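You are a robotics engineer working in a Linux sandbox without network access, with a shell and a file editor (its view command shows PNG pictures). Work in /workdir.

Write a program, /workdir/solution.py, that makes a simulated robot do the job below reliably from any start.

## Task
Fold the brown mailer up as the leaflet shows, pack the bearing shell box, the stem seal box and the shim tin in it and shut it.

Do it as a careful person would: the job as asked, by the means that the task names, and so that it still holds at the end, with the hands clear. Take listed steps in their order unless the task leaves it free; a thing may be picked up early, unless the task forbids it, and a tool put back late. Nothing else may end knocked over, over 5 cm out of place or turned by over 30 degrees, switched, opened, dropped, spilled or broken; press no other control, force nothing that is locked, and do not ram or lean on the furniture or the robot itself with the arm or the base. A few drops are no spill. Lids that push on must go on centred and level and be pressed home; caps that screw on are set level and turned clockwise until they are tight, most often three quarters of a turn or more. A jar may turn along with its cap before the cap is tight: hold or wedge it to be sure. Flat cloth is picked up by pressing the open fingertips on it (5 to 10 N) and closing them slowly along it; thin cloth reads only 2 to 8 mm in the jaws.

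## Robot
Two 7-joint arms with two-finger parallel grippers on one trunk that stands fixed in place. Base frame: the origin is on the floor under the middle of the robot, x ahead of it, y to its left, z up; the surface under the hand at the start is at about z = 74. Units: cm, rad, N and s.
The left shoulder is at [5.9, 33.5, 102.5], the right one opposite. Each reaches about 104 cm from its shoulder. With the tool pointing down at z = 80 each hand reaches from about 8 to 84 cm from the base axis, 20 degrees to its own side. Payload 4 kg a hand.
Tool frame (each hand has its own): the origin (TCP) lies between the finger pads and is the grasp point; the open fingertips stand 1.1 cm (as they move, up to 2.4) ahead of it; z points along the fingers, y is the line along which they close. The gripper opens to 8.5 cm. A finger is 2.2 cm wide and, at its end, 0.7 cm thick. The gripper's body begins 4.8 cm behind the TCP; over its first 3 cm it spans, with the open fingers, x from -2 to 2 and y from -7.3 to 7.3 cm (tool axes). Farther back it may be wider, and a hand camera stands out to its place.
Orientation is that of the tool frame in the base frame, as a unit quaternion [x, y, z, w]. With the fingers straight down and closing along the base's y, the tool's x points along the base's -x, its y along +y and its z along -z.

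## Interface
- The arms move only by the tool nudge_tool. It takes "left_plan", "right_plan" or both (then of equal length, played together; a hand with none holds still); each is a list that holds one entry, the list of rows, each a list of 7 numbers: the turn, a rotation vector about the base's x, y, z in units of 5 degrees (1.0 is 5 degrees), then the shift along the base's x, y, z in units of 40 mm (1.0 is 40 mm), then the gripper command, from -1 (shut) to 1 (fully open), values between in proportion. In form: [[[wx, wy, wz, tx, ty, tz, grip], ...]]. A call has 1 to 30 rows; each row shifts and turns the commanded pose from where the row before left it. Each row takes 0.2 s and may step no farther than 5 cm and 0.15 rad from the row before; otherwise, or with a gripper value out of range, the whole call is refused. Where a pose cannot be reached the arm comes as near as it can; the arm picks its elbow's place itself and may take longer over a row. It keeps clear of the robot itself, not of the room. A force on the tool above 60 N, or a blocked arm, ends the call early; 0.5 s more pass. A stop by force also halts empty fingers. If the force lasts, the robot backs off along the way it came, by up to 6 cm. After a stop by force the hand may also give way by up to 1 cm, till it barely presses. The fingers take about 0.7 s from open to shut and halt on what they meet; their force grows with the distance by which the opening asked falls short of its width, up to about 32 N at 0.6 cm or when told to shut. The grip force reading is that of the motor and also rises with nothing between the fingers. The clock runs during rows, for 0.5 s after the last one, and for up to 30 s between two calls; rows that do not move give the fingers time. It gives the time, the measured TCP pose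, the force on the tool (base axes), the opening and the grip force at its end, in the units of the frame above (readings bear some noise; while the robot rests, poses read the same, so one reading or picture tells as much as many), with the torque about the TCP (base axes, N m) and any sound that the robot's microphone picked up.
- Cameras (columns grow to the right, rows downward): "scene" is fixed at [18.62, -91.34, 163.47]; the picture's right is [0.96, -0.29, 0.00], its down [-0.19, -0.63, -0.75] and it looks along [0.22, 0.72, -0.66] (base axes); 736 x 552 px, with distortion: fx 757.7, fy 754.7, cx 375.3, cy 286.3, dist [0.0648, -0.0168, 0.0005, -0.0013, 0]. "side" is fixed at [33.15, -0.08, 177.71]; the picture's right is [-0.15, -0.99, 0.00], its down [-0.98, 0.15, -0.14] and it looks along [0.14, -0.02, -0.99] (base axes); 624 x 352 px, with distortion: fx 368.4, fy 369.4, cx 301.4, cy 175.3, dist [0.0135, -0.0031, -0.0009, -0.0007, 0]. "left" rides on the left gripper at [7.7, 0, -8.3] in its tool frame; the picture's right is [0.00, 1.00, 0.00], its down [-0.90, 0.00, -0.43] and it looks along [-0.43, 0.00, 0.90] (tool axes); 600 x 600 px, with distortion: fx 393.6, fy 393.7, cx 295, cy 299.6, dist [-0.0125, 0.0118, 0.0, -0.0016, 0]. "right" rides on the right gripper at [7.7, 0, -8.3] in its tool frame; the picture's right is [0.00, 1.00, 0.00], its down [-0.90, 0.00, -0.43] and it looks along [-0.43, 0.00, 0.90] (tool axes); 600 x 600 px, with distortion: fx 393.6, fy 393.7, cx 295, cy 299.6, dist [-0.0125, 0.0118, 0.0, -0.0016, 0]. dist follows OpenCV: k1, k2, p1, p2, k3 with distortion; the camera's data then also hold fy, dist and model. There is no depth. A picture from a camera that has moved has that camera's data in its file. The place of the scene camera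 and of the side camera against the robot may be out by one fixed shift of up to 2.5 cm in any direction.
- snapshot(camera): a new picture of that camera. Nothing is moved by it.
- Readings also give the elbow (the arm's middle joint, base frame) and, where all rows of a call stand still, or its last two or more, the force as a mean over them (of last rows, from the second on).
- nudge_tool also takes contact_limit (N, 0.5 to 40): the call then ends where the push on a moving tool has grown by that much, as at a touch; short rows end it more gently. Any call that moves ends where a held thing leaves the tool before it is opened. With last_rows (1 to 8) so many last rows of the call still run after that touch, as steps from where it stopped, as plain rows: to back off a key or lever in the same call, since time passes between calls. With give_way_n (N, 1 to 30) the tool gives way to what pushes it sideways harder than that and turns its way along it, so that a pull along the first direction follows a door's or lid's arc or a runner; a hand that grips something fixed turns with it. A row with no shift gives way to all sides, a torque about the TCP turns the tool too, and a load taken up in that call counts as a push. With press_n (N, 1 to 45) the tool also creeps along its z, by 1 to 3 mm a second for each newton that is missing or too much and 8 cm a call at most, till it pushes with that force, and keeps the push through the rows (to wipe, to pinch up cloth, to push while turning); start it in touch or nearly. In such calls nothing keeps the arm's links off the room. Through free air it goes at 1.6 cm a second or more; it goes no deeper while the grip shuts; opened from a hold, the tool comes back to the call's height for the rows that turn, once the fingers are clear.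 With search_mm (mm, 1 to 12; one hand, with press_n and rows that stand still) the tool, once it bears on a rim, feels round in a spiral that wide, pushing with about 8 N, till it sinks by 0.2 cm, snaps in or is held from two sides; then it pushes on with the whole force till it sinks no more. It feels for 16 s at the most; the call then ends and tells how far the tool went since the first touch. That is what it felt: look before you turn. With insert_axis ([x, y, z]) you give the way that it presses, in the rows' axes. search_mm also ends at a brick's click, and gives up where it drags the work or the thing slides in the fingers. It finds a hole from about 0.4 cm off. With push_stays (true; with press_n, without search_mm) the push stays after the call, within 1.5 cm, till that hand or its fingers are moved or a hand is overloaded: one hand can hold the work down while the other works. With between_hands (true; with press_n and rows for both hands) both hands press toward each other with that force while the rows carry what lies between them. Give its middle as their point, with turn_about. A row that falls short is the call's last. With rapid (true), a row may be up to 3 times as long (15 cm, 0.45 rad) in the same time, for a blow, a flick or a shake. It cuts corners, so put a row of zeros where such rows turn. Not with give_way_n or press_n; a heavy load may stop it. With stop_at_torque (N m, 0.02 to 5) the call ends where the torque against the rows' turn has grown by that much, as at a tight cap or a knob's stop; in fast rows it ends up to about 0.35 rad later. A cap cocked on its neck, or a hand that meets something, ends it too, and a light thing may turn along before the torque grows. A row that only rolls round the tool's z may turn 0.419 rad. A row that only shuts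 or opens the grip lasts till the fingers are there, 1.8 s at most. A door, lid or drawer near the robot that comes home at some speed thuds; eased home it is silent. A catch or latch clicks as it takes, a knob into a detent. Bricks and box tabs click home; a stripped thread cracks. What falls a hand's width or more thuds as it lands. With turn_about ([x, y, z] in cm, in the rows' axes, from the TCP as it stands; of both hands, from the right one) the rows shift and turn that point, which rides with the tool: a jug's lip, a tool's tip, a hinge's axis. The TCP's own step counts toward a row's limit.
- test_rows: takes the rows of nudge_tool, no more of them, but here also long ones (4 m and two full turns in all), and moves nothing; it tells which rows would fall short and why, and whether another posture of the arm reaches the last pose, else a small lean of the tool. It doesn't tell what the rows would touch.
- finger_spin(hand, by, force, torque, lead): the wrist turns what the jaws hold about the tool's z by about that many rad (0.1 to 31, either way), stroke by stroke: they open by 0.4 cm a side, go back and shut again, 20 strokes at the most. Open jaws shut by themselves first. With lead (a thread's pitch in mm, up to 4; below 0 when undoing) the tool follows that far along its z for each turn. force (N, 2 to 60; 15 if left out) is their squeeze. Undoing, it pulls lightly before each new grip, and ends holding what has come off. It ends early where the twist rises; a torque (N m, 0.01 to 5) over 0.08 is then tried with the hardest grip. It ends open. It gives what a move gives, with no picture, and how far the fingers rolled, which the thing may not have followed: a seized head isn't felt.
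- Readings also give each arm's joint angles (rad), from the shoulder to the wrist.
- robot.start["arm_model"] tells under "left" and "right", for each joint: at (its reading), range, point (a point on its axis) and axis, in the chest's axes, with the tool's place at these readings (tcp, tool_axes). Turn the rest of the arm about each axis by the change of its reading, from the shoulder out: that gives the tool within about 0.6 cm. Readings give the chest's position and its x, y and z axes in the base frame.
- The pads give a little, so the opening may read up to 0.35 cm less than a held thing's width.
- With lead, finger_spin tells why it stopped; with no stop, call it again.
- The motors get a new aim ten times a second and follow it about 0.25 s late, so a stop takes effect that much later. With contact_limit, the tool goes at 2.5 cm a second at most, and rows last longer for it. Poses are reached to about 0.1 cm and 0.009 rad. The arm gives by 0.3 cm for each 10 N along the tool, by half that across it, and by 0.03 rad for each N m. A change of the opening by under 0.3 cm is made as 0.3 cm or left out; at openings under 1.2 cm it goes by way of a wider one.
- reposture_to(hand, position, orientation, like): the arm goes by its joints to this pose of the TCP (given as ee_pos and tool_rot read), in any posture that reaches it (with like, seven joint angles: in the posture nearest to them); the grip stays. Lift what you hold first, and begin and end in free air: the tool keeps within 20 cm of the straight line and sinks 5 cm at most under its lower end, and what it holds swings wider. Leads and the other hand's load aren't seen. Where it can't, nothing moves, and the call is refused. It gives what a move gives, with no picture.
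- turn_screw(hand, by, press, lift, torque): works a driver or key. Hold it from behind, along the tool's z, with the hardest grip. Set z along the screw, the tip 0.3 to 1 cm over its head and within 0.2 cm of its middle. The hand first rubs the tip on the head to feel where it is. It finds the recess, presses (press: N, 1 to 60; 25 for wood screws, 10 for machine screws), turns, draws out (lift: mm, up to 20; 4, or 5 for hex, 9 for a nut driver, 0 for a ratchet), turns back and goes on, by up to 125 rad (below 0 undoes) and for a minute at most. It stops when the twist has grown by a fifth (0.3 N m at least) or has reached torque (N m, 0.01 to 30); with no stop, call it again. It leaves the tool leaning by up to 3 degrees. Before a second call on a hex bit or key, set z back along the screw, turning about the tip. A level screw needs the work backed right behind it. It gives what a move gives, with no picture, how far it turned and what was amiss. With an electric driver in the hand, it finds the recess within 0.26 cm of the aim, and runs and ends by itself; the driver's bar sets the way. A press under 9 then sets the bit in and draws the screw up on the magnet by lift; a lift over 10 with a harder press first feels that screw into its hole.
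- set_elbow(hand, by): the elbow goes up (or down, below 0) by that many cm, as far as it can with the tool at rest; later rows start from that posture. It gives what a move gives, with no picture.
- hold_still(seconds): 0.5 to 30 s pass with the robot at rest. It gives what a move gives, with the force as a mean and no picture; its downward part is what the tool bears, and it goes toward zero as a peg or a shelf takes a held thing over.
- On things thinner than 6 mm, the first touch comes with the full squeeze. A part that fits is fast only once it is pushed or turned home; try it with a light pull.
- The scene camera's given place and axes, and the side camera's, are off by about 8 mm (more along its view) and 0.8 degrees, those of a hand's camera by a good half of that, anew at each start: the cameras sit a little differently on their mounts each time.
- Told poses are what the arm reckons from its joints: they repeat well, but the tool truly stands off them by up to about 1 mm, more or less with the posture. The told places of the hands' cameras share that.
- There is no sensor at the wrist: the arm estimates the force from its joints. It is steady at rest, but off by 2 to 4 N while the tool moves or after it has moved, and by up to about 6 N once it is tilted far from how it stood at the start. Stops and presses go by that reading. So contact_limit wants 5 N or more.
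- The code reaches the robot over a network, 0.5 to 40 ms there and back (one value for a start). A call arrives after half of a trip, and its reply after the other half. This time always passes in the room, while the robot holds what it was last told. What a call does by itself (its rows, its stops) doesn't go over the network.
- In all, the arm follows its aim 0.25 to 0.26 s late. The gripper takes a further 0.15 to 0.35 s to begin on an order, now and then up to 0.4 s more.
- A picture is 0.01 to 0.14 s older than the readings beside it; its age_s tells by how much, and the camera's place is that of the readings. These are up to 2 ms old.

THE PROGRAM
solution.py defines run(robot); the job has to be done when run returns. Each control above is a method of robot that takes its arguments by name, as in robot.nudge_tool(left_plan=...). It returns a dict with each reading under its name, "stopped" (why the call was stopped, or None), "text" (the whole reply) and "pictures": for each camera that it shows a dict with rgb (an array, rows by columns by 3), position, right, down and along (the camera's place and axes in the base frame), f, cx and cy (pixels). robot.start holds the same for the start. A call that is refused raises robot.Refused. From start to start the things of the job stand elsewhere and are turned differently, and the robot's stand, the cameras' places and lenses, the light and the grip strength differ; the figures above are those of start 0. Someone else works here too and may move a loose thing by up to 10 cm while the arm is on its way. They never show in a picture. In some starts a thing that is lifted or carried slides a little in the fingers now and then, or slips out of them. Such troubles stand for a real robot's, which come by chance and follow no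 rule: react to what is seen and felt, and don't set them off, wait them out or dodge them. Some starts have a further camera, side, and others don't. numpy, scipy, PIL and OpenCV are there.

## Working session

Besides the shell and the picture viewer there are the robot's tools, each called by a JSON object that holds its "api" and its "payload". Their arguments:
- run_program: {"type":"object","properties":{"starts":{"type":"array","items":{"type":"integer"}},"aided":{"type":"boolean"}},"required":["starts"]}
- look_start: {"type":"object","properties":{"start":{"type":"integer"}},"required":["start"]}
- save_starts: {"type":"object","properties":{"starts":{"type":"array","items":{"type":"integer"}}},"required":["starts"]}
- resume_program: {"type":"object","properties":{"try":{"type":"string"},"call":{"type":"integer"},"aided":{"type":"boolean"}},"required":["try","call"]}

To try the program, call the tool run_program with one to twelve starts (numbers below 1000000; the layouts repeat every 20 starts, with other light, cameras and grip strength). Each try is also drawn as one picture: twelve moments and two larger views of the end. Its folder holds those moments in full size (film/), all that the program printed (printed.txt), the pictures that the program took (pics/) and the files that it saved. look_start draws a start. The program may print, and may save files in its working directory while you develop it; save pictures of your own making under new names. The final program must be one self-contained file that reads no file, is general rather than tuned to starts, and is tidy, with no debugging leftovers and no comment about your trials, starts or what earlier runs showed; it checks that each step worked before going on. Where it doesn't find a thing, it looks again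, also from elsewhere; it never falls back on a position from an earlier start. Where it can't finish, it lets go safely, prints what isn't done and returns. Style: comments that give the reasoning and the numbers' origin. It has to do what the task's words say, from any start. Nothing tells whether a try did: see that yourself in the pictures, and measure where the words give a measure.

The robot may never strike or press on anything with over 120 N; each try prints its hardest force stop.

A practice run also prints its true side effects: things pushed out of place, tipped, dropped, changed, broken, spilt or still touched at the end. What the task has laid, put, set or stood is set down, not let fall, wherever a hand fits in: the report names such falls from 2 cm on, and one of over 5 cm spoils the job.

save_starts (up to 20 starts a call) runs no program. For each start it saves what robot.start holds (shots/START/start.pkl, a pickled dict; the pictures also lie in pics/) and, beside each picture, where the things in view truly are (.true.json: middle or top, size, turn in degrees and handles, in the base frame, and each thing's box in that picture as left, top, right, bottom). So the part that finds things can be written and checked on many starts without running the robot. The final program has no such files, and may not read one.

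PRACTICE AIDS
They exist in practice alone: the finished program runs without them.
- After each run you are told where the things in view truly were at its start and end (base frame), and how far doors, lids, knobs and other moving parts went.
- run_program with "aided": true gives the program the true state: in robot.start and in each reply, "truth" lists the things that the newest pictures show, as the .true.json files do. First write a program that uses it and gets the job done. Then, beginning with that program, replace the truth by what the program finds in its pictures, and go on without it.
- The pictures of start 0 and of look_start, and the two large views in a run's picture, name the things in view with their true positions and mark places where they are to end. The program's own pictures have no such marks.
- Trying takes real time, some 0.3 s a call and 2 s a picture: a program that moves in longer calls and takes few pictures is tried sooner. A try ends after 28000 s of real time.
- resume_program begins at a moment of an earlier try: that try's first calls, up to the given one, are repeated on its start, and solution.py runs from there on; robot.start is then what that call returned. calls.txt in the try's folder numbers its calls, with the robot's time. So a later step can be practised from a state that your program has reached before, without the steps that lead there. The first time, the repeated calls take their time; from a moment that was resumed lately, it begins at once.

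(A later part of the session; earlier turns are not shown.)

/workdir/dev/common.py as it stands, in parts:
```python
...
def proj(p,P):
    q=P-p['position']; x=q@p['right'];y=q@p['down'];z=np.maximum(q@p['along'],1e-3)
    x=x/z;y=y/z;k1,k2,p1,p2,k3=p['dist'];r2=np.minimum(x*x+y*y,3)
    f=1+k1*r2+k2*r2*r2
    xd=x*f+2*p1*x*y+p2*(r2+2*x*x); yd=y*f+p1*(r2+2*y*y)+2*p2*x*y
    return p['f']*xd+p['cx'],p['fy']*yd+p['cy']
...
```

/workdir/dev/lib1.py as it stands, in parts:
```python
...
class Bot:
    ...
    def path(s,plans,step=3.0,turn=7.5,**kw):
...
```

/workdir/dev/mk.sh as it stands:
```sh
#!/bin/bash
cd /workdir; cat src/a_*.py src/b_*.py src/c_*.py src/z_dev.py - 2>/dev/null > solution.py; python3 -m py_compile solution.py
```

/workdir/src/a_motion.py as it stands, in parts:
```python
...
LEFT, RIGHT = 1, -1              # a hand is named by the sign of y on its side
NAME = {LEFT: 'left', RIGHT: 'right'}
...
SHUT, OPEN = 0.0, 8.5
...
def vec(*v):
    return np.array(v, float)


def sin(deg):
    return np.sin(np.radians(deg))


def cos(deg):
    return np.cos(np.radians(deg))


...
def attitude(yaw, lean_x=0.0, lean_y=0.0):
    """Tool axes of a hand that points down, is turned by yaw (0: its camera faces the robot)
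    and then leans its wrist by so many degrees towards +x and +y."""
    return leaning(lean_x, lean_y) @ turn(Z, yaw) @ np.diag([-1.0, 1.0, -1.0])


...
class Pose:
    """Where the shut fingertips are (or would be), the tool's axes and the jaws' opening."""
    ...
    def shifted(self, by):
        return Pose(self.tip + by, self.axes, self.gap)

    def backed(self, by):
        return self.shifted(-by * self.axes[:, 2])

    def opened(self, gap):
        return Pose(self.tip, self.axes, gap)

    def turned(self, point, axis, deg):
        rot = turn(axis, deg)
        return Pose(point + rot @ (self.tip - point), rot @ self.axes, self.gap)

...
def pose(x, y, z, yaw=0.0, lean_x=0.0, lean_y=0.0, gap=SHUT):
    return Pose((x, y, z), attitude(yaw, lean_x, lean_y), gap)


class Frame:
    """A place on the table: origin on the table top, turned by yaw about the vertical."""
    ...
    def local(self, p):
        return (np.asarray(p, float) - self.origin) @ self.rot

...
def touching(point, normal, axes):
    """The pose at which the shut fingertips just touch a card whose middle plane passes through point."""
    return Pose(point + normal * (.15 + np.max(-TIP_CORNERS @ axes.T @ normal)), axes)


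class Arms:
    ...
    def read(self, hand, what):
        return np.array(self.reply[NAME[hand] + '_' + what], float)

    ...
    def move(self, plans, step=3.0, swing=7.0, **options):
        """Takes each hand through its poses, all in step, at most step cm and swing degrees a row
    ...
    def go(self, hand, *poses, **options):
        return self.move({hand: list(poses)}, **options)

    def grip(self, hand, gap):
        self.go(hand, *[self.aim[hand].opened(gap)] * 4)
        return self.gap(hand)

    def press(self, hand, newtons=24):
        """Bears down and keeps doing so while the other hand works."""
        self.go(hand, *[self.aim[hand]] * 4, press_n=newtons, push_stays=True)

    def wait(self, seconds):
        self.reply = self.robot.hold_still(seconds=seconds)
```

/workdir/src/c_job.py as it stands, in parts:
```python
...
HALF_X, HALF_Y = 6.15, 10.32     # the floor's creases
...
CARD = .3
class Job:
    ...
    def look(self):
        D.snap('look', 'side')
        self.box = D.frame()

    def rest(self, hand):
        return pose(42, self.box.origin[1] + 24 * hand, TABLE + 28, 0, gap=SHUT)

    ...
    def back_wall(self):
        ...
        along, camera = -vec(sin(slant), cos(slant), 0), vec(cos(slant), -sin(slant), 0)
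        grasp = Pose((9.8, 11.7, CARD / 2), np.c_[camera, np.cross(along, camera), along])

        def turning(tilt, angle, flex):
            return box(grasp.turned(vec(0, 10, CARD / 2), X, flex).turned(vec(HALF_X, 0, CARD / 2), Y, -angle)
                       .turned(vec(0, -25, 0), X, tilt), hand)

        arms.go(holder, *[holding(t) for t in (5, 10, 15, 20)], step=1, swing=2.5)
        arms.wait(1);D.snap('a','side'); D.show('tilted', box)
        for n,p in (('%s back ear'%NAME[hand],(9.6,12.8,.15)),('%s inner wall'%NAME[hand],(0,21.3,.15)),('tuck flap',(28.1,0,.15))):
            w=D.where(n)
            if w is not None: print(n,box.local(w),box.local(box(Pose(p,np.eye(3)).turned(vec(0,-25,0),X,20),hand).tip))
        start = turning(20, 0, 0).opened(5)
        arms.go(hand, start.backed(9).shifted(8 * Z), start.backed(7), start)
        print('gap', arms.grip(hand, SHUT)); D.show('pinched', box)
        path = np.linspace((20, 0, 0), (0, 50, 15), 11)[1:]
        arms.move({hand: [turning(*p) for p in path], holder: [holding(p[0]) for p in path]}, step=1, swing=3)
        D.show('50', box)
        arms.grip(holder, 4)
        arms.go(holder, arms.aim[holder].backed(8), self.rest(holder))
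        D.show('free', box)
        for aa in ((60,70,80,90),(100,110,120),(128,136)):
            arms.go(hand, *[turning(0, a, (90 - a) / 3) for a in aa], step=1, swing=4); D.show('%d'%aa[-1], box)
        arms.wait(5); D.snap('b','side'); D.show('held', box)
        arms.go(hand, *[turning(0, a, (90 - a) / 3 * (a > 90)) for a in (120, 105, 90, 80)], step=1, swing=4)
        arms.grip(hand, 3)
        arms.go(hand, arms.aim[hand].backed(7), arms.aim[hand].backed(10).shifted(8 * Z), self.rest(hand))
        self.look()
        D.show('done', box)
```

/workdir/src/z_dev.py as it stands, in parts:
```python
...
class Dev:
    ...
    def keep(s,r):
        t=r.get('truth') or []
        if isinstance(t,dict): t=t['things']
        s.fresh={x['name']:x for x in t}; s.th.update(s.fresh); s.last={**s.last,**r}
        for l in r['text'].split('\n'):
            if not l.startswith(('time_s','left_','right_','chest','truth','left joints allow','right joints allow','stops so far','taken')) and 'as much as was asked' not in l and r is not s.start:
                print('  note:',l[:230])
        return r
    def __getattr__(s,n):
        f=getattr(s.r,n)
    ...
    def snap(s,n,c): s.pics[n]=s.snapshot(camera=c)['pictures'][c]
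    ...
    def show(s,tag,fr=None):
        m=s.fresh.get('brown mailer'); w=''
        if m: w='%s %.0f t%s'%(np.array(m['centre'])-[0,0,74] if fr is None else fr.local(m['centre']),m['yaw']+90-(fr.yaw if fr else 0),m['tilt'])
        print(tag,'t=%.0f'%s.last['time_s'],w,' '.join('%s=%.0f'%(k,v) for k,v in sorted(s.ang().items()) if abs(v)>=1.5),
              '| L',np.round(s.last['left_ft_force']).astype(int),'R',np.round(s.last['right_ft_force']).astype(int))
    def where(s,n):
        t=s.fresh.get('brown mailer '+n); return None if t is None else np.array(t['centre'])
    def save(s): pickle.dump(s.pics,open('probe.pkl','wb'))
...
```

{"api": "resume_program", "payload": {"try": "024_start8", "call": 27, "aided": true}}

```text
start 8: the program ran to its end; ended at 100 s after 21 calls; force stops 0; side effects: none; picture: runs/025_start8/film.png
truly, at the start (base frame, cm): brown mailer middle [49.3, 3.4, 74.1], turned -88.0 degrees; bearing shell box middle [43.7, -29.4, 74.8], turned -174.0 degrees; brown mailer inside top [49.7, 3.4, 74.3], turned -88.0 degrees; stem seal box middle [58.2, 35.8, 74.8], turned 175.0 degrees; shim tin middle [72.9, -16.8, 74.8], turned -79.0 degrees; brown mailer right inner wall middle [50.0, -17.9, 74.2], turned to 0.0 degrees (shut 90.0, open 0.0); brown mailer right wall top middle [49.8, -14.2, 74.2], turned to 0.0 degrees (shut 90.0, open 0.0); brown mailer right outer wall middle [49.7, -10.4, 74.1], turned to -0.0 degrees (shut 90.0, open 0.0); brown mailer right front ear middle [40.2, -9.7, 74.2], turned to -0.0 degrees (shut 90.0, open 0.0); brown mailer left inner wall middle [48.6, 24.7, 74.1], turned to 0.0 degrees (shut 90.0, open 0.0); brown mailer left wall top middle [48.7, 21.0, 74.1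], turned to 0.0 degrees (shut 90.0, open 0.0); brown mailer left outer wall middle [48.8, 17.2, 74.1], turned to -0.0 degrees (shut 90.0, open 0.0); brown mailer right back ear middle [59.2, -9.1, 74.1], turned to 0.0 degrees (shut 90.0, open 0.0); brown mailer left back ear middle [58.3, 16.4, 74.1], turned to 0.0 degrees (shut 90.0, open 0.0); brown mailer left front ear middle [39.4, 15.8, 74.1], turned to -0.0 degrees (shut 90.0, open 0.0); brown mailer left lid wing middle [68.0, 15.8, 74.1], turned to 0.0 degrees (shut 90.0, open 0.0)
truly, at the end (base frame, cm): brown mailer middle [41.1, 2.5, 74.1], turned -81.0 degrees; bearing shell box middle [43.7, -29.4, 74.8], turned -174.0 degrees; brown mailer inside top [41.5, 2.6, 74.3], turned -81.0 degrees; stem seal box middle [58.2, 35.8, 74.8], turned 175.0 degrees; shim tin middle [72.9, -16.8, 74.8], turned -79.0 degrees; brown mailer left lid wing middle [48.9, 15.8, 86.6], turned to 0.0 degrees (shut 90.0, open 0.0); brown mailer right lid wing middle [52.7, -7.5, 86.6], turned to 1.3 degrees (shut 90.0, open 0.0); brown mailer tuck flap middle [53.4, 4.6, 95.2], turned to -0.0 degrees (shut 90.0, open 0.0); brown mailer left back ear middle [46.1, 16.3, 77.3], turned to -1.9 degrees (shut 90.0, open 0.0); brown mailer right front ear middle [36.6, -11.2, 77.4], turned to -0.7 degrees (shut 90.0, open 0.0); brown mailer lid middle [50.8, 4.1, 86.5], turned to -0.4 degrees (shut 90.0, open 0.0); brown mailer right inner wall middle [44.6, -18.5, 74.3], turned to 1.0 degrees (shut 90.0, open 0.0); brown mailer left inner wall middle [37.6, 23.6, 74.3], turned to -0.0 degrees (shut 90.0, open 0.0); brown mailer right back ear middle [50.3, -8.9, 77.3], turned to -0.9 degrees (shut 90.0, open 0.0); brown mailer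 right wall top middle [44.0, -14.8, 74.2], turned to 0.9 degrees (shut 90.0, open 0.0); brown mailer left wall top middle [38.3, 19.9, 74.2], turned to 0.0 degrees (shut 90.0, open 0.0)
truly, parts that move: brown mailer right inner wall turns from 90 (shut) to 0 (open) degrees: 0 at the start, 0 to 2.9 on the way, 1 at the end; brown mailer right wall top turns from 90 (shut) to 0 (open) degrees: 0 at the start, 0 to 3.4 on the way, 0.9 at the end; brown mailer right outer wall turns from 90 (shut) to 0 (open) degrees: -0 at the start, -0 to 2.1 on the way, 0.3 at the end; brown mailer right front ear turns from 90 (shut) to 0 (open) degrees: -0 at the start, -10.4 to -0 on the way, -0.7 at the end; brown mailer left inner wall turns from 90 (shut) to 0 (open) degrees: 0 at the start, 0 to 0 on the way, -0 at the end; brown mailer left wall top turns from 90 (shut) to 0 (open) degrees: 0 at the start, 0 to 0 on the way, 0 at the end; brown mailer left outer wall turns from 90 (shut) to 0 (open) degrees: -0 at the start, -0 to 0.7 on the way, 0.6 at the end; brown mailer right back ear turns from 90 (shut) to 0 (open) degrees: 0 at the start, -0.9 to 0 on the way, -0.9 at the end
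gap 0.27
tilted t=58 [-0.05 -1.2   7.9 ] 0 t21 F=77 ri=3 ro=2 rt=3 | L [0 1 0] R [2 0 0]
left inner wall [-0.12 18.85 15.1 ] [-0.   18.46 15.98]
gap 0.27
pinched t=68 [ 0.02 -1.51  8.7 ] 0 t20 F=85 | L [-1  2  3] R [ 1 -1  1]
50 t=72 [0.  0.  0.2] 0 t0 B=48 F=86 lbe=15 | L [3 2 3] R [ 0 -3  2]
free t=78 [ 0.09 -0.11  0.2 ] 1 t1 B=48 F=81 lbe=15 | L [0 0 2] R [0 0 1]
90 t=80 [ 0.29 -0.14  0.2 ] 1 t0 B=89 F=81 | L [2 0 1] R [1 0 1]
120 t=83 [0.01 0.1  0.2 ] -1 t0 B=119 F=81 lbe=-9 | L [0 0 1] R [2 2 1]
136 t=84 [0.  0.  0.2] -1 t0 B=135 F=81 lbe=-14 | L [-1  1  3] R [2 2 1]
held t=90 [0.  0.  0.2] -1 t0 B=135 F=81 lbe=-14 | L [-2  1  2] R [2 2 1]
done t=100 [ 0.57 -0.27  0.1 ] 2 t0 lbe=-2 | L [-1  0 -1] R [1 0 0]
```

View /workdir/runs/025_start8/film.png

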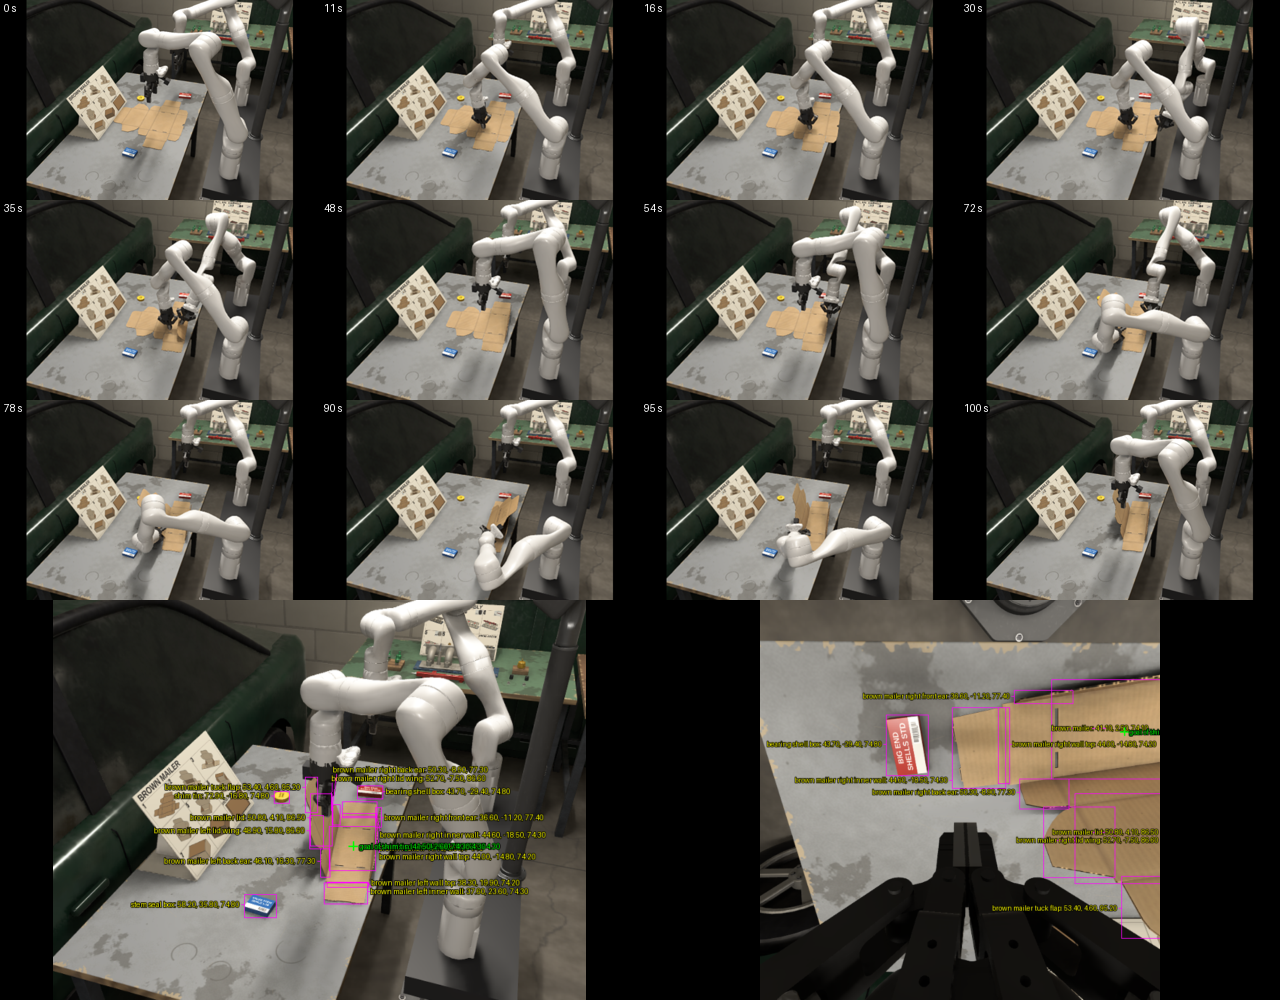

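```bash
cd /workdir; ls runs/025_start8/film runs/025_start8/pics | head -30; cat runs/025_start8/calls.txt | tail -22 | tr '\n' ';'; python3 -c "
from PIL import Image;import glob,numpy as np
f=sorted(glob.glob('runs/025_start8/film/*'));Image.fromarray(np.hstack([np.array(Image.open(x).convert('RGB')) for x in f[9:11]])).save('dev/a.png')"
```

```text
runs/025_start8/film:
00_0s.png
01_11s.png
02_16s.png
03_30s.png
04_35s.png
05_48s.png
06_54s.png
07_72s.png
08_78s.png
09_90s.png
10_95s.png
11_100s.png

runs/025_start8/pics:
036_side.json
036_side.png
037_side.json
037_side.png
043_side.json
043_side.png
059_side.json
059_side.png
065_side.json
065_side.png
27 48.2 s snapshot;28 48.2 s snapshot;29 51.9 s nudge_tool;30 54.0 s nudge_tool;31 56.3 s nudge_tool;32 57.9 s hold_still;33 57.9 s snapshot;34 64.4 s nudge_tool;35 65.5 s nudge_tool;36 67.6 s nudge_tool;37 72.1 s nudge_tool;38 74.0 s nudge_tool;39 77.5 s nudge_tool;40 80.4 s nudge_tool;41 82.8 s nudge_tool;42 84.2 s nudge_tool;43 89.7 s hold_still;44 89.7 s snapshot;45 93.2 s nudge_tool;46 94.9 s nudge_tool;47 100.4 s nudge_tool;48 100.4 s snapshot;
```

View /workdir/dev/a.png

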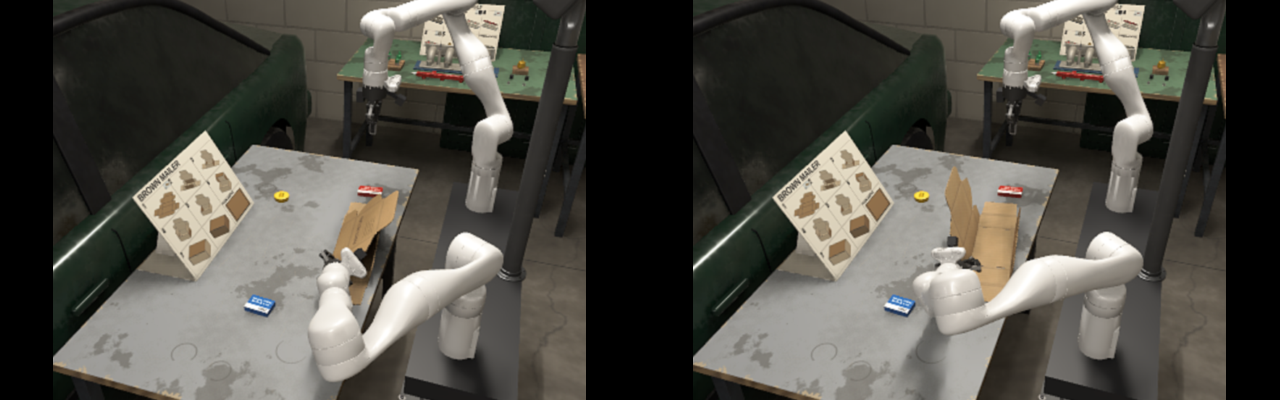

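```bash
cd /workdir; python3 - <<'E'
s=open('src/c_job.py').read()
s+='''
    def take_front(self, hand, y):
        hold = pose(-HALF_X - .3, y, 3.5, 90, -5, 15)
        arms, box = self.arms, self.box
        arms.go(hand, box(hold.backed(12).opened(4), hand), box(hold.opened(4), hand))
        print('gap', arms.grip(hand, SHUT))
        return hold

    def let_go(self, hand, gap=4, back=8):
        self.arms.grip(hand, gap)
        self.arms.go(hand, self.arms.aim[hand].backed(back), self.rest(hand))

    def square_up(self):
        arms, box = self.arms, self.box
        goal = Frame(max(45, self.edge + 7), np.clip(box.origin[1], -10, 2), 0)
        hand = LEFT if box.origin[1] < 0 else RIGHT
        hold = self.take_front(hand, 4)
        arms.go(hand, box(hold.shifted(.4 * Z), hand), goal(hold.shifted(.4 * Z), hand), goal(hold, hand), step=1, swing=3)
        self.box = goal
        self.let_go(hand)
        self.look(); D.show('squared', goal)

    def ears(self, hand):
        arms, box, holder = self.arms, self.box, -hand
        hold = pose(-.5, 5, CARD, 0, 0, 10)
        arms.go(holder, box(hold.backed(12), holder), box(hold.backed(.5), holder))
        arms.press(holder)
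        for end in (1, -1):
            up, inward = vec(end * cos(81), 0, sin(81)), vec(-end * sin(81), 0, cos(81))
            hinge = vec(end * HALF_X, 10, CARD / 2) + 3.2 * up

            def pushing(angle):
                part = np.clip(angle / 90, 0, 1)
                axes = attitude(0, -15 * part, 55 - 15 * part) if end > 0 else attitude(0, 0, 15)
                along, outward = cos(angle) * Y + sin(angle) * inward, sin(angle) * Y - cos(angle) * inward
                return box(touching(hinge + 4 * along, outward, axes), hand)

            start = pushing(-15)
            arms.go(hand, start.backed(8).shifted(6 * Z), start.backed(6), start)
            arms.go(hand, *[pushing(a) for a in range(0, 91, 15)], step=1.2); D.show('90', box)
            arms.go(hand, *[pushing(a) for a in range(105, 151, 15)], step=1.2); D.show('150', box)
            arms.wait(4.5)
            arms.go(hand, *[pushing(a) for a in (135, 120, 100, 80, 65)], pushing(65).backed(9), step=1.5)
            if end > 0:
                arms.go(hand, box(pose(-2, 24, 14, 0, 0, 25), hand))
            D.snap('e','side'); D.show('ear', box)
        arms.move({h: [arms.aim[h].backed(12 * (h == holder)), self.rest(h)] for h in NAME})
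        self.look(); D.show('ears', box)

    def side_wall(self, hand, pivot):
        arms, box, holder = self.arms, self.box, -hand
        hold = self.take_front(holder, 5)
        tilt = np.degrees(np.arcsin(10.5 / (25 + pivot)))

        def holding(part):
            return box(hold.turned(vec(0, pivot, 0), X, -tilt * part), holder)

        def pushing(angle, lean):
            return box(pose(-1.5, HALF_Y + 10 * cos(angle), 10 * sin(angle), 0, -5, lean), hand)

        def rolling(inner, z, gap):
            return box(pose(-1.5, inner + gap / 2, z, 0, -5, 0, gap), hand)

        arms.go(holder, holding(.5), holding(1), step=1, swing=2.5); D.show('tilted', box)
        under = pushing(27, 62)
        arms.go(hand, under.shifted(box.rot @ vec(0, 12 * hand, 8)), under.shifted(box.rot @ vec(0, 9 * hand, 0)), under)
        D.show('under', box)
        arms.go(holder, holding(.5), holding(0), step=1, swing=2.5); D.show('down', box)
        arms.go(hand, *[pushing(a, l) for a, l in ((40, 52), (55, 38), (70, 22))], step=1); D.show('70', box)
        arms.go(hand, *[pushing(a, l) for a, l in ((85, 8), (97, 0))], step=1); D.show('97', box)
        arms.go(hand, rolling(7, 9.2, 0), rolling(5.2, 8.2, 0), step=.7); D.show('flat', box); D.snap('flat','scene')
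        arms.go(hand, *[rolling(5.2, 8.2, g) for g in np.linspace(1.2, 6, 9)], step=.7); D.show('open', box)
        arms.go(hand, rolling(5, 6, 6), step=.5); D.show('6', box)
        arms.go(hand, rolling(5, 4, 6), step=.5); D.show('4', box); D.snap('down','scene')
        arms.go(hand, *[rolling(10.7 - g, 3.5, g) for g in np.linspace(5.5, 2, 8)], step=.7); D.show('2', box)
        arms.go(hand, rolling(9.5, 3.5, 1))
        print(arms.grip(hand, SHUT)); D.show('shut', box); D.snap('shut','scene')
        self.let_go(hand)
        self.let_go(holder)
        self.look(); D.show('done', box)
'''
open('src/c_job.py','w').write(s)
s=open('src/z_dev.py').read()
s=s.replace("        return r\n    def __getattr__","        for h in ('left','right'):\n            if r.get(h+'_elbow',[0,0,99])[2]<92: print('  LOW ELBOW',h,r[h+'_elbow'])\n        return r\n    def __getattr__")
open('src/z_dev.py','w').write(s)
E
dev/mk.sh <<'E'
def test(j):
    j.look(); j.edge=29.8
    j.square_up()
    j.ears(LEFT); j.ears(RIGHT)
    j.side_wall(LEFT,25)
E
```

```text
(no output)
```

{"api": "resume_program", "payload": {"try": "025_start8", "call": 48, "aided": true}}

```text
start 8: the program ran to its end; ended at 233 s after 64 calls; force stops 0; side effects: none; picture: runs/026_start8/film.png
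truly, at the start (base frame, cm): brown mailer middle [49.3, 3.4, 74.1], turned -88.0 degrees; bearing shell box middle [43.7, -29.4, 74.8], turned -174.0 degrees; brown mailer inside top [49.7, 3.4, 74.3], turned -88.0 degrees; stem seal box middle [58.2, 35.8, 74.8], turned 175.0 degrees; shim tin middle [72.9, -16.8, 74.8], turned -79.0 degrees; brown mailer right inner wall middle [50.0, -17.9, 74.2], turned to 0.0 degrees (shut 90.0, open 0.0); brown mailer right wall top middle [49.8, -14.2, 74.2], turned to 0.0 degrees (shut 90.0, open 0.0); brown mailer right outer wall middle [49.7, -10.4, 74.1], turned to -0.0 degrees (shut 90.0, open 0.0); brown mailer right front ear middle [40.2, -9.7, 74.2], turned to -0.0 degrees (shut 90.0, open 0.0); brown mailer left inner wall middle [48.6, 24.7, 74.1], turned to 0.0 degrees (shut 90.0, open 0.0); brown mailer left wall top middle [48.7, 21.0, 74.1], turned to 0.0 degrees (shut 90.0, open 0.0); brown mailer left outer wall middle [48.8, 17.2, 74.1], turned to -0.0 degrees (shut 90.0, open 0.0); brown mailer right back ear middle [59.2, -9.1, 74.1], turned to 0.0 degrees (shut 90.0, open 0.0); brown mailer left back ear middle [58.3, 16.4, 74.1], turned to 0.0 degrees (shut 90.0, open 0.0); brown mailer left front ear middle [39.4, 15.8, 74.1], turned to -0.0 degrees (shut 90.0, open 0.0); brown mailer left lid wing middle [68.0, 15.8, 74.1], turned to 0.0 degrees (shut 90.0, open 0.0)
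truly, at the end (base frame, cm): brown mailer middle [45.3, 1.7, 74.1], turned -93.0 degrees; bearing shell box middle [43.7, -29.4, 74.8], turned -174.0 degrees; brown mailer inside top [45.7, 1.7, 74.3], turned -93.0 degrees; stem seal box middle [58.2, 35.8, 74.8], turned 175.0 degrees; shim tin middle [72.9, -16.8, 74.8], turned -79.0 degrees; brown mailer right lid wing middle [55.9, -10.6, 86.1], turned to 1.1 degrees (shut 90.0, open 0.0); brown mailer left inner wall middle [46.0, 14.4, 82.6], turned to 60.5 degrees (shut 90.0, open 0.0); brown mailer left wall top middle [46.1, 16.6, 79.7], turned to 22.4 degrees (shut 90.0, open 0.0); brown mailer left lid wing middle [57.1, 12.9, 86.1], turned to 0.0 degrees (shut 90.0, open 0.0); brown mailer right front ear middle [41.0, -8.3, 77.8], turned to 85.4 degrees (shut 90.0, open 0.0); brown mailer right inner wall middle [44.3, -19.6, 74.3], turned to 0.9 degrees (shut 90.0, open 0.0); brown mailer right back ear middle [49.7, -8.9, 78.3], turned to 82.3 degrees (shut 90.0, open 0.0); brown mailer right wall top middle [44.5, -15.9, 74.2], turned to 0.8 degrees (shut 90.0, open 0.0); brown mailer left front ear middle [42.0, 12.1, 77.8], turned to 84.3 degrees (shut 90.0, open 0.0); brown mailer left outer wall middle [46.0, 14.3, 76.8], turned to 49.6 degrees (shut 90.0, open 0.0); brown mailer tuck flap middle [60.1, 1.0, 94.4], turned to -0.0 degrees (shut 90.0, open 0.0)
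truly, parts that move: brown mailer right inner wall turns from 90 (shut) to 0 (open) degrees: 0 at the start, 0 to 2.9 on the way, 0.9 at the end; brown mailer right wall top turns from 90 (shut) to 0 (open) degrees: 0 at the start, 0 to 3.4 on the way, 0.8 at the end; brown mailer right outer wall turns from 90 (shut) to 0 (open) degrees: -0 at the start, -0 to 6.2 on the way, 0.1 at the end; brown mailer right front ear turns from 90 (shut) to 0 (open) degrees: -0 at the start, -1 to 148 on the way, 85.4 at the end; brown mailer left inner wall turns from 90 (shut) to 0 (open) degrees: 0 at the start, 0 to 109.8 on the way, 60.5 at the end; brown mailer left wall top turns from 90 (shut) to 0 (open) degrees: 0 at the start, 0 to 46.1 on the way, 22.4 at the end; brown mailer left outer wall turns from 90 (shut) to 0 (open) degrees: -0 at the start, -0 to 92.1 on the way, 49.6 at the end; brown mailer right back ear turns from 90 (shut) to 0 (open) degrees: 0 at the start, -0.9 to 143.7 on the way, 82.3 at the end
-2 -6 24]
150 t=142 [ 0.2 -0.2  0.1] -1 t0 B=69 F=75 lbe=78 lfe=146 | L [ 0  0 -1] R [-2 -6 24]
ear t=150 [ 0.2 -0.2  0.1] -1 t0 B=69 F=73 lbe=78 lfe=84 | L [-1  0 -2] R [-2 -6 24]
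ears t=153 [ 0.1 -0.2  0.1] -1 t0 lbe=78 lfe=84 | L [ 0  0 -1] R [3 1 0]
90 t=163 [0.1 0.  0.1] 0 t0 B=78 F=73 lbe=78 lfe=84 rbe=88 | L [-3  9 22] R [ 0 -2  0]
150 t=164 [0.1 0.  0.1] 0 t0 B=70 F=73 lbe=78 lfe=84 rbe=144 | L [-3  9 22] R [ 0 -1  0]
ear t=174 [0.1 0.  0.1] 0 t0 B=69 F=73 lbe=78 lfe=84 rbe=83 | L [-2  8 22] R [ 0  1 -1]
90 t=179 [0.2  0.01 0.1 ] 0 t0 B=69 F=76 lbe=78 lfe=83 rbe=83 rfe=89 | L [-2  6 22] R [1 0 0]
150 t=181 [0.2  0.01 0.1 ] 0 t0 B=69 F=74 lbe=78 lfe=83 rbe=83 rfe=148 | L [-2  6 22] R [ 2 -2  0]
ear t=189 [0.2  0.01 0.1 ] 0 t0 B=69 F=74 lbe=78 lfe=83 rbe=83 rfe=86 | L [-2  6 24] R [0 1 0]
ears t=192 [0.1 0.  0.1] 0 t0 lbe=78 lfe=83 rbe=83 rfe=86 | L [-2 -1  0] R [0 2 0]
gap 0.27
tilted t=200 [ 0.03 -0.9   4.2 ] -1 t16 B=68 F=74 lbe=78 lfe=83 rbe=82 rfe=86 ri=2 ro=6 rt=3 | L [-2  0 -1] R [ 0 -1 -1]
under t=203 [-0.05 -1.4   3.9 ] -1 t15 B=68 F=75 lbe=78 lfe=83 lo=3 rbe=82 rfe=86 ro=6 rt=2 | L [1 6 3] R [ 0 -5 -1]
down t=206 [ 0.11 -0.3   0.2 ] -1 t0 B=67 F=84 lbe=78 lfe=83 li=8 lo=27 lt=9 rbe=82 rfe=86 | L [-1  2  1] R [2 0 0]
70 t=208 [ 0.11 -0.4   0.1 ] -1 t0 F=84 lbe=82 lfe=87 li=7 lo=74 lt=7 rbe=82 rfe=86 | L [-2  2  1] R [ 2 -2  3]
97 t=210 [ 0.12 -0.6   0.2 ] -2 t0 F=84 lbe=97 lfe=113 li=12 lo=92 lt=25 rbe=82 rfe=86 | L [-1  4  0] R [ 0 -3  2]
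flat t=212 [ 0.12 -0.6   0.1 ] -2 t0 B=67 F=84 lbe=101 lfe=109 li=49 lo=92 lt=44 rbe=82 rfe=86 | L [-1  5  3] R [ 0 -3  2]
open t=214 [ 0.01 -0.2   0.1 ] -1 t0 B=66 F=84 lbe=86 lfe=88 li=51 lo=82 lt=46 rbe=82 rfe=86 | L [ 0 -2  1] R [0 1 2]
6 t=216 [ 0.01 -0.2   0.1 ] -1 t0 B=67 F=84 lbe=96 lfe=90 li=93 lo=90 lt=15 rbe=82 rfe=86 | L [0 1 9] R [0 0 1]
4 t=218 [ 0.01 -0.2   0.1 ] -1 t0 B=67 F=84 lbe=90 lfe=90 li=110 lo=90 lt=10 rbe=82 rfe=86 | L [-1 -3 17] R [1 2 1]
  note: stopped in row 8 (left hand): the held thing left the tool; the commanded pose is now the measured one
2 t=220 [0.1 0.  0.1] -1 t0 B=67 F=84 lbe=89 lfe=90 li=106 lo=90 lt=16 rbe=82 rfe=86 | L [-3  0  5] R [0 2 1]
5.2
shut t=222 [0.18 0.71 0.1 ] 0 t0 B=67 F=84 lbe=89 lfe=90 li=106 lo=90 lt=16 rbe=82 rfe=86 | L [ -5 -18  20] R [ 3 12 -4]
  note: stopped in row 3 (left hand): the held thing left the tool; the commanded pose is now the measured one
done t=233 [0.  0.  0.1] -1 t0 lfe=84 li=60 lo=50 lt=22 rbe=82 rfe=85 | L [-1  0 -2] R [1 0 0]
```

```bash
cd /workdir; head -22 runs/026_start8/printed.txt; cat runs/026_start8/calls.txt | tail -30 | tr '\n' ';'; python3 -c "
from PIL import Image;import pickle,numpy as np
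d=pickle.load(open('runs/026_start8/probe.pkl','rb'))
import sys;sys.path.append('dev');from common import *
o=[]
for k in('flat','down','shut'):
    u,v=proj(d[k],np.array([45,10,80.]));u=int(u);v=int(v)
    o.append(cv2.resize(d[k]['rgb'][v-60:v+50,u-60:u+60],None,fx=4,fy=4,interpolation=2))
Image.fromarray(np.hstack(o)).save('dev/a.png')"
```

```text
gap 0.27
squared t=114 [ 0.1 -0.1  0.1] -1 t0 lbe=-2 | L [ 0 -1 -1] R [2 2 0]
90 t=124 [ 0.11 -0.3   0.1 ] -1 t0 B=79 F=81 lbe=84 | L [-1  3  0] R [-4 -7 22]
150 t=125 [ 0.11 -0.3   0.1 ] -1 t0 B=71 F=81 lbe=136 | L [-1  1  3] R [-4 -7 22]
ear t=134 [ 0.11 -0.3   0.1 ] -1 t0 B=69 F=81 lbe=78 | L [-2 -1  1] R [-3 -6 22]
90 t=141 [ 0.2 -0.2  0.1] -1 t0 B=69 F=90 lbe=78 lfe=86 | L [-2  1  3] R [-2 -6 24]
150 t=142 [ 0.2 -0.2  0.1] -1 t0 B=69 F=75 lbe=78 lfe=146 | L [ 0  0 -1] R [-2 -6 24]
ear t=150 [ 0.2 -0.2  0.1] -1 t0 B=69 F=73 lbe=78 lfe=84 | L [-1  0 -2] R [-2 -6 24]
ears t=153 [ 0.1 -0.2  0.1] -1 t0 lbe=78 lfe=84 | L [ 0  0 -1] R [3 1 0]
90 t=163 [0.1 0.  0.1] 0 t0 B=78 F=73 lbe=78 lfe=84 rbe=88 | L [-3  9 22] R [ 0 -2  0]
150 t=164 [0.1 0.  0.1] 0 t0 B=70 F=73 lbe=78 lfe=84 rbe=144 | L [-3  9 22] R [ 0 -1  0]
ear t=174 [0.1 0.  0.1] 0 t0 B=69 F=73 lbe=78 lfe=84 rbe=83 | L [-2  8 22] R [ 0  1 -1]
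90 t=179 [0.2  0.01 0.1 ] 0 t0 B=69 F=76 lbe=78 lfe=83 rbe=83 rfe=89 | L [-2  6 22] R [1 0 0]
150 t=181 [0.2  0.01 0.1 ] 0 t0 B=69 F=74 lbe=78 lfe=83 rbe=83 rfe=148 | L [-2  6 22] R [ 2 -2  0]
ear t=189 [0.2  0.01 0.1 ] 0 t0 B=69 F=74 lbe=78 lfe=83 rbe=83 rfe=86 | L [-2  6 24] R [0 1 0]
ears t=192 [0.1 0.  0.1] 0 t0 lbe=78 lfe=83 rbe=83 rfe=86 | L [-2 -1  0] R [0 2 0]
gap 0.27
tilted t=200 [ 0.03 -0.9   4.2 ] -1 t16 B=68 F=74 lbe=78 lfe=83 rbe=82 rfe=86 ri=2 ro=6 rt=3 | L [-2  0 -1] R [ 0 -1 -1]
under t=203 [-0.05 -1.4   3.9 ] -1 t15 B=68 F=75 lbe=78 lfe=83 lo=3 rbe=82 rfe=86 ro=6 rt=2 | L [1 6 3] R [ 0 -5 -1]
down t=206 [ 0.11 -0.3   0.2 ] -1 t0 B=67 F=84 lbe=78 lfe=83 li=8 lo=27 lt=9 rbe=82 rfe=86 | L [-1  2  1] R [2 0 0]
70 t=208 [ 0.11 -0.4   0.1 ] -1 t0 F=84 lbe=82 lfe=87 li=7 lo=74 lt=7 rbe=82 rfe=86 | L [-2  2  1] R [ 2 -2  3]
97 t=210 [ 0.12 -0.6   0.2 ] -2 t0 F=84 lbe=97 lfe=113 li=12 lo=92 lt=25 rbe=82 rfe=86 | L [-1  4  0] R [ 0 -3  2]
83 179.4 s nudge_tool;84 180.9 s nudge_tool;85 185.9 s hold_still;86 188.8 s nudge_tool;87 188.8 s snapshot;88 191.9 s nudge_tool;89 191.9 s snapshot;90 196.1 s nudge_tool;91 198.0 s nudge_tool;92 199.8 s nudge_tool;93 203.3 s nudge_tool;94 205.8 s nudge_tool;95 208.1 s nudge_tool;96 209.8 s nudge_tool;97 211.7 s nudge_tool;98 211.7 s snapshot;99 214.0 s nudge_tool;100 215.5 s nudge_tool;101 217.7 s nudge_tool;102 217.7 s snapshot;103 220.3 s nudge_tool;104 221.0 s nudge_tool;105 222.3 s nudge_tool;106 222.3 s snapshot;107 223.6 s nudge_tool;108 224.6 s nudge_tool;109 226.9 s nudge_tool;110 228.8 s nudge_tool;111 232.7 s nudge_tool;112 232.7 s snapshot;
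```

View /workdir/dev/a.png

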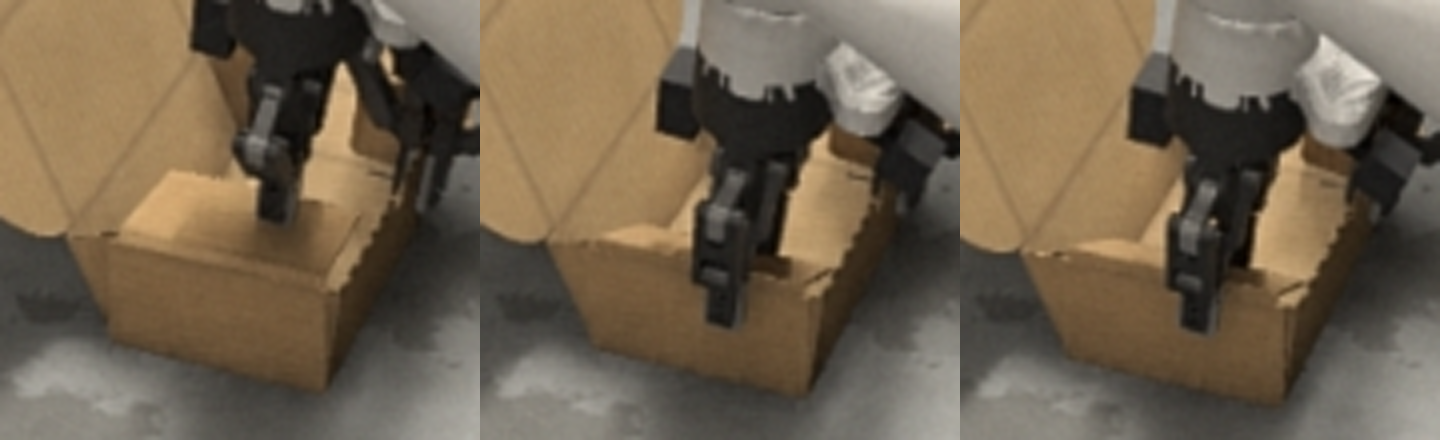

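```bash
cd /workdir; python3 - <<'E'
s=open('src/c_job.py').read()
s=s.replace("""for aa in ((60,70,80,90),(100,110,120),(128,136)):
            arms.go(hand, *[turning(0, a, (90 - a) / 3) for a in aa], step=1, swing=4); D.show('%d'%aa[-1], box)""",
"""flex = lambda a: np.interp(a, (50, 90, 120, 150), (15, 0, -10, -33))
        for aa in ((60,70,80,90,100,110,120),(128,136,143,150)):
            arms.go(hand, *[turning(0, a, flex(a)) for a in aa], step=1, swing=4); D.show('%d'%aa[-1], box)""")
s=s.replace("*[turning(0, a, (90 - a) / 3 * (a > 90)) for a in (120, 105, 90, 80)]","*[turning(0, a, flex(a)) for a in (135, 120, 105, 90, 87)]")
s=s.replace("""        arms.wait(1);D.snap('a','side'); D.show('tilted', box)
        for n,p in (('%s back ear'%NAME[hand],(9.6,12.8,.15)),('%s inner wall'%NAME[hand],(0,21.3,.15)),('tuck flap',(28.1,0,.15))):
            w=D.where(n)
            if w is not None: print(n,box.local(w),box.local(box(Pose(p,np.eye(3)).turned(vec(0,-25,0),X,20),hand).tip))
""","")
s=s.replace("""        for end in (1, -1):
            up, inward = vec(end * cos(81), 0, sin(81)), vec(-end * sin(81), 0, cos(81))""","""        for end in (1, -1):
            up, inward = vec(end * cos(84), 0, sin(84)), vec(-end * sin(84), 0, cos(84))""")
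s=s.replace("""start = pushing(-15)""","""start = pushing(-40 if end > 0 else -25)""")
s=s.replace("""for a in range(0, 91, 15)], step=1.2); D.show('90', box)
            arms.go(hand, *[pushing(a) for a in range(105, 151, 15)], step=1.2); D.show('150', box)""","""for a in range(-15, 151, 15)], step=1.2); D.show('150', box)""")
s=s.replace("""            D.snap('e','side'); D.show('ear', box)
""","""        if last:
            axes = attitude(0, 15, 50)
            up = lambda a: box(touching(vec(HALF_X + 5.3 * cos(a), 8, CARD / 2 + 5.3 * sin(a)), vec(sin(a), 0, -cos(a)), axes), hand)
            arms.go(hand, box(pose(-2, 24, 14, 0, 0, 25), hand), up(55).backed(14), up(55))
            arms.go(hand, up(70), up(80), up(90), step=.6); D.show('up', box)
            arms.go(hand, up(65), up(65).backed(14))
""").replace("def ears(self, hand):","def ears(self, hand, last):")
s=s.replace("hold = pose(-HALF_X - .3, y, 3.5, 90, -5, 15)","hold = pose(-HALF_X - .5, y, 3.5, 90, -9, 15)")
s=s.replace("""        tilt = np.degrees(np.arcsin(10.5 / (25 + pivot)))
""","""        hold = hold.turned(vec(-HALF_X, 0, CARD / 2), Y, 8)
        tilt = np.degrees(np.arcsin(11.5 / (25 + pivot)))
""")
s=s.replace("""; D.show('tilted', box)
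        under""","""
        under""").replace("        D.show('under', box)\n","").replace("; D.show('70', box)","")
open('src/c_job.py','w').write(s)
E
dev/mk.sh <<'E'
def test(j):
    j.look(); j.edge=29.8
    j.back_wall()
    j.square_up()
    j.ears(LEFT,0); j.ears(RIGHT,1)
    j.side_wall(LEFT,25)
E
```

```text
(no output)
```

{"api": "resume_program", "payload": {"try": "024_start8", "call": 27, "aided": true}}

```text
start 8: the program ran to its end; ended at 240 s after 75 calls; force stops 0; side effects: none; picture: runs/027_start8/film.png
truly, at the start (base frame, cm): brown mailer middle [49.3, 3.4, 74.1], turned -88.0 degrees; bearing shell box middle [43.7, -29.4, 74.8], turned -174.0 degrees; brown mailer inside top [49.7, 3.4, 74.3], turned -88.0 degrees; stem seal box middle [58.2, 35.8, 74.8], turned 175.0 degrees; shim tin middle [72.9, -16.8, 74.8], turned -79.0 degrees; brown mailer right inner wall middle [50.0, -17.9, 74.2], turned to 0.0 degrees (shut 90.0, open 0.0); brown mailer right wall top middle [49.8, -14.2, 74.2], turned to 0.0 degrees (shut 90.0, open 0.0); brown mailer right outer wall middle [49.7, -10.4, 74.1], turned to -0.0 degrees (shut 90.0, open 0.0); brown mailer right front ear middle [40.2, -9.7, 74.2], turned to -0.0 degrees (shut 90.0, open 0.0); brown mailer left inner wall middle [48.6, 24.7, 74.1], turned to 0.0 degrees (shut 90.0, open 0.0); brown mailer left wall top middle [48.7, 21.0, 74.1], turned to 0.0 degrees (shut 90.0, open 0.0); brown mailer left outer wall middle [48.8, 17.2, 74.1], turned to -0.0 degrees (shut 90.0, open 0.0); brown mailer right back ear middle [59.2, -9.1, 74.1], turned to 0.0 degrees (shut 90.0, open 0.0); brown mailer left back ear middle [58.3, 16.4, 74.1], turned to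 0.0 degrees (shut 90.0, open 0.0); brown mailer left front ear middle [39.4, 15.8, 74.1], turned to -0.0 degrees (shut 90.0, open 0.0); brown mailer left lid wing middle [68.0, 15.8, 74.1], turned to 0.0 degrees (shut 90.0, open 0.0)
truly, at the end (base frame, cm): brown mailer middle [45.8, 1.6, 74.1], turned -93.0 degrees; bearing shell box middle [43.7, -29.4, 74.8], turned -174.0 degrees; brown mailer inside top [46.2, 1.5, 74.3], turned -93.0 degrees; stem seal box middle [58.2, 35.8, 74.8], turned 175.0 degrees; shim tin middle [72.9, -16.8, 74.8], turned -79.0 degrees; brown mailer right lid wing middle [53.6, -10.7, 86.9], turned to 1.3 degrees (shut 90.0, open 0.0); brown mailer left lid wing middle [55.1, 12.8, 86.9], turned to 0.0 degrees (shut 90.0, open 0.0); brown mailer left inner wall middle [46.6, 13.5, 82.0], turned to 62.4 degrees (shut 90.0, open 0.0); brown mailer left wall top middle [46.7, 16.3, 79.8], turned to 34.4 degrees (shut 90.0, open 0.0); brown mailer tuck flap middle [56.1, 1.0, 95.7], turned to -0.0 degrees (shut 90.0, open 0.0); brown mailer left front ear middle [42.6, 12.0, 77.8], turned to 84.3 degrees (shut 90.0, open 0.0); brown mailer right front ear middle [41.3, -8.5, 77.8], turned to 83.7 degrees (shut 90.0, open 0.0); brown mailer right inner wall middle [44.6, -19.7, 74.3], turned to 1.1 degrees (shut 90.0, open 0.0); brown mailer left outer wall middle [46.6, 14.1, 76.8], turned to 50.0 degrees (shut 90.0, open 0.0); brown mailer right back ear middle [49.3, -8.9, 77.9], turned to 83.9 degrees (shut 90.0, open 0.0); brown mailer right wall top middle [44.8, -16.0, 74.2], turned to 1.0 degrees (shut 90.0, open 0.0)
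truly, parts that move: brown mailer right inner wall turns from 90 (shut) to 0 (open) degrees: 0 at the start, 0 to 3 on the way, 1.1 at the end; brown mailer right wall top turns from 90 (shut) to 0 (open) degrees: 0 at the start, 0 to 3.7 on the way, 1 at the end; brown mailer right outer wall turns from 90 (shut) to 0 (open) degrees: -0 at the start, -0 to 6.5 on the way, 0.2 at the end; brown mailer right front ear turns from 90 (shut) to 0 (open) degrees: -0 at the start, -1 to 145.4 on the way, 83.7 at the end; brown mailer left inner wall turns from 90 (shut) to 0 (open) degrees: 0 at the start, 0 to 114.7 on the way, 62.4 at the end; brown mailer left wall top turns from 90 (shut) to 0 (open) degrees: 0 at the start, 0 to 65 on the way, 34.4 at the end; brown mailer left outer wall turns from 90 (shut) to 0 (open) degrees: -0 at the start, -0 to 91.2 on the way, 50 at the end; brown mailer right back ear turns from 90 (shut) to 0 (open) degrees: 0 at the start, -20.9 to 145.9 on the way, 83.9 at the end
gap 0.27
gap 0.27
pinched t=66 [ 0.02 -1.51  8.6 ] 0 t20 F=85 | L [0 1 2] R [-1 -1  0]
50 t=70 [0.  0.  0.2] 0 t1 B=48 F=86 lbe=15 | L [-1  2  4] R [ 0 -1  1]
free t=76 [0.  0.  0.2] 0 t1 B=48 F=81 lbe=15 | L [0 2 4] R [1 0 0]
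120 t=81 [0.  0.  0.3] 0 t1 B=118 F=81 lbe=-9 | L [2 0 1] R [0 0 0]
150 t=83 [-0.41 -0.05  0.2 ] -1 t1 B=142 F=81 lbe=-29 | L [0 0 6] R [1 0 0]
held t=89 [-0.89  0.11  0.3 ] -4 t1 B=145 F=81 lbe=-30 rbe=-21 | L [-1 -1  4] R [1 0 0]
done t=100 [ 1.79 -1.02  0.1 ] 9 t0 lbe=-7 rbe=-8 | L [-1  1 -1] R [1 1 0]
gap 0.27
squared t=114 [ 0.2 -0.1  0.1] -1 t0 lbe=-7 rbe=-8 | L [-1  0 -2] R [1 2 0]
150 t=126 [0.  0.  0.1] 0 t0 B=73 F=81 lbe=142 rbe=-8 | L [0 1 2] R [-4 -7 24]
150 t=141 [0.3  0.11 0.1 ] -1 t0 B=72 F=75 lbe=82 lfe=147 rbe=-8 | L [-2  0  1] R [-1 -5 24]
ears t=153 [0.3  0.11 0.1 ] -1 t0 lbe=82 lfe=84 rbe=-8 | L [-1  0 -2] R [1 0 0]
150 t=165 [ 0.  -0.1  0.1] 0 t0 B=74 F=74 lbe=82 lfe=84 rbe=146 | L [-3  8 23] R [ 1 -1 -1]
150 t=181 [ 0.11 -0.2   0.1 ] 0 t0 B=73 F=74 lbe=82 lfe=83 rbe=84 rfe=145 | L [-1  7 23] R [ 1 -1  0]
up t=194 [ 0.11 -0.2   0.1 ] 0 t0 B=90 F=74 lbe=82 lfe=83 rbe=84 rfe=84 | L [-1  7 23] R [ 0  0 -1]
ears t=199 [ 0.11 -0.2   0.1 ] 0 t0 lbe=82 lfe=83 rbe=84 rfe=84 | L [-2 -1 -2] R [0 0 0]
gap 0.27
  LOW ELBOW left [19.99, 71.01, 91.09]
  LOW ELBOW left [19.91, 71.1, 91.08]
down t=213 [ 0.31 -0.19  0.2 ] -2 t0 B=76 F=88 lbe=82 lfe=83 li=8 lo=28 lt=9 rbe=84 rfe=84 | L [-1  4  1] R [ 2 -1  0]
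97 t=217 [ 0.31 -0.39  0.1 ] -2 t0 F=89 lbe=93 lfe=90 li=12 lo=90 lt=33 rbe=84 rfe=84 | L [ 0  5 -1] R [ 0 -5  2]
flat t=219 [ 0.31 -0.29  0.1 ] -2 t0 B=76 F=89 lbe=99 lfe=90 li=29 lo=90 lt=64 rbe=84 rfe=84 | L [0 1 0] R [ 0 -3  1]
open t=222 [ 0.3  -0.09  0.2 ] -1 t0 B=76 F=89 lbe=86 lfe=89 li=34 lo=80 lt=65 rbe=84 rfe=84 | L [ 0 -2  2] R [2 2 0]
6 t=223 [ 0.3  -0.09  0.1 ] -1 t0 B=78 F=88 lbe=108 lfe=108 li=46 lo=91 lt=56 rbe=84 rfe=84 | L [-2  6 20] R [ 2  2 -1]
4 t=224 [ 0.31 -0.29  0.1 ] -1 t0 B=78 F=88 lbe=102 lfe=119 li=84 lo=91 lt=32 rbe=84 rfe=84 | L [-3 16 31] R [ 2 -3  0]
2 t=227 [ 0.31 -0.29  0.1 ] -1 t0 B=78 F=89 lbe=94 lfe=114 li=92 lo=91 lt=28 rbe=84 rfe=84 | L [-1 -6 29] R [ 2 -2  1]
2.01
shut t=229 [0.2  0.01 0.2 ] -1 t0 B=80 F=89 lbe=90 lfe=90 li=115 lo=90 lt=52 rbe=84 rfe=84 | L [-3  0  6] R [1 2 0]
done t=240 [ 0.2  -0.09  0.1 ] -1 t0 lfe=84 li=62 lo=50 lt=34 rbe=84 rfe=84 | L [-1 -1 -1] R [1 1 1]
```

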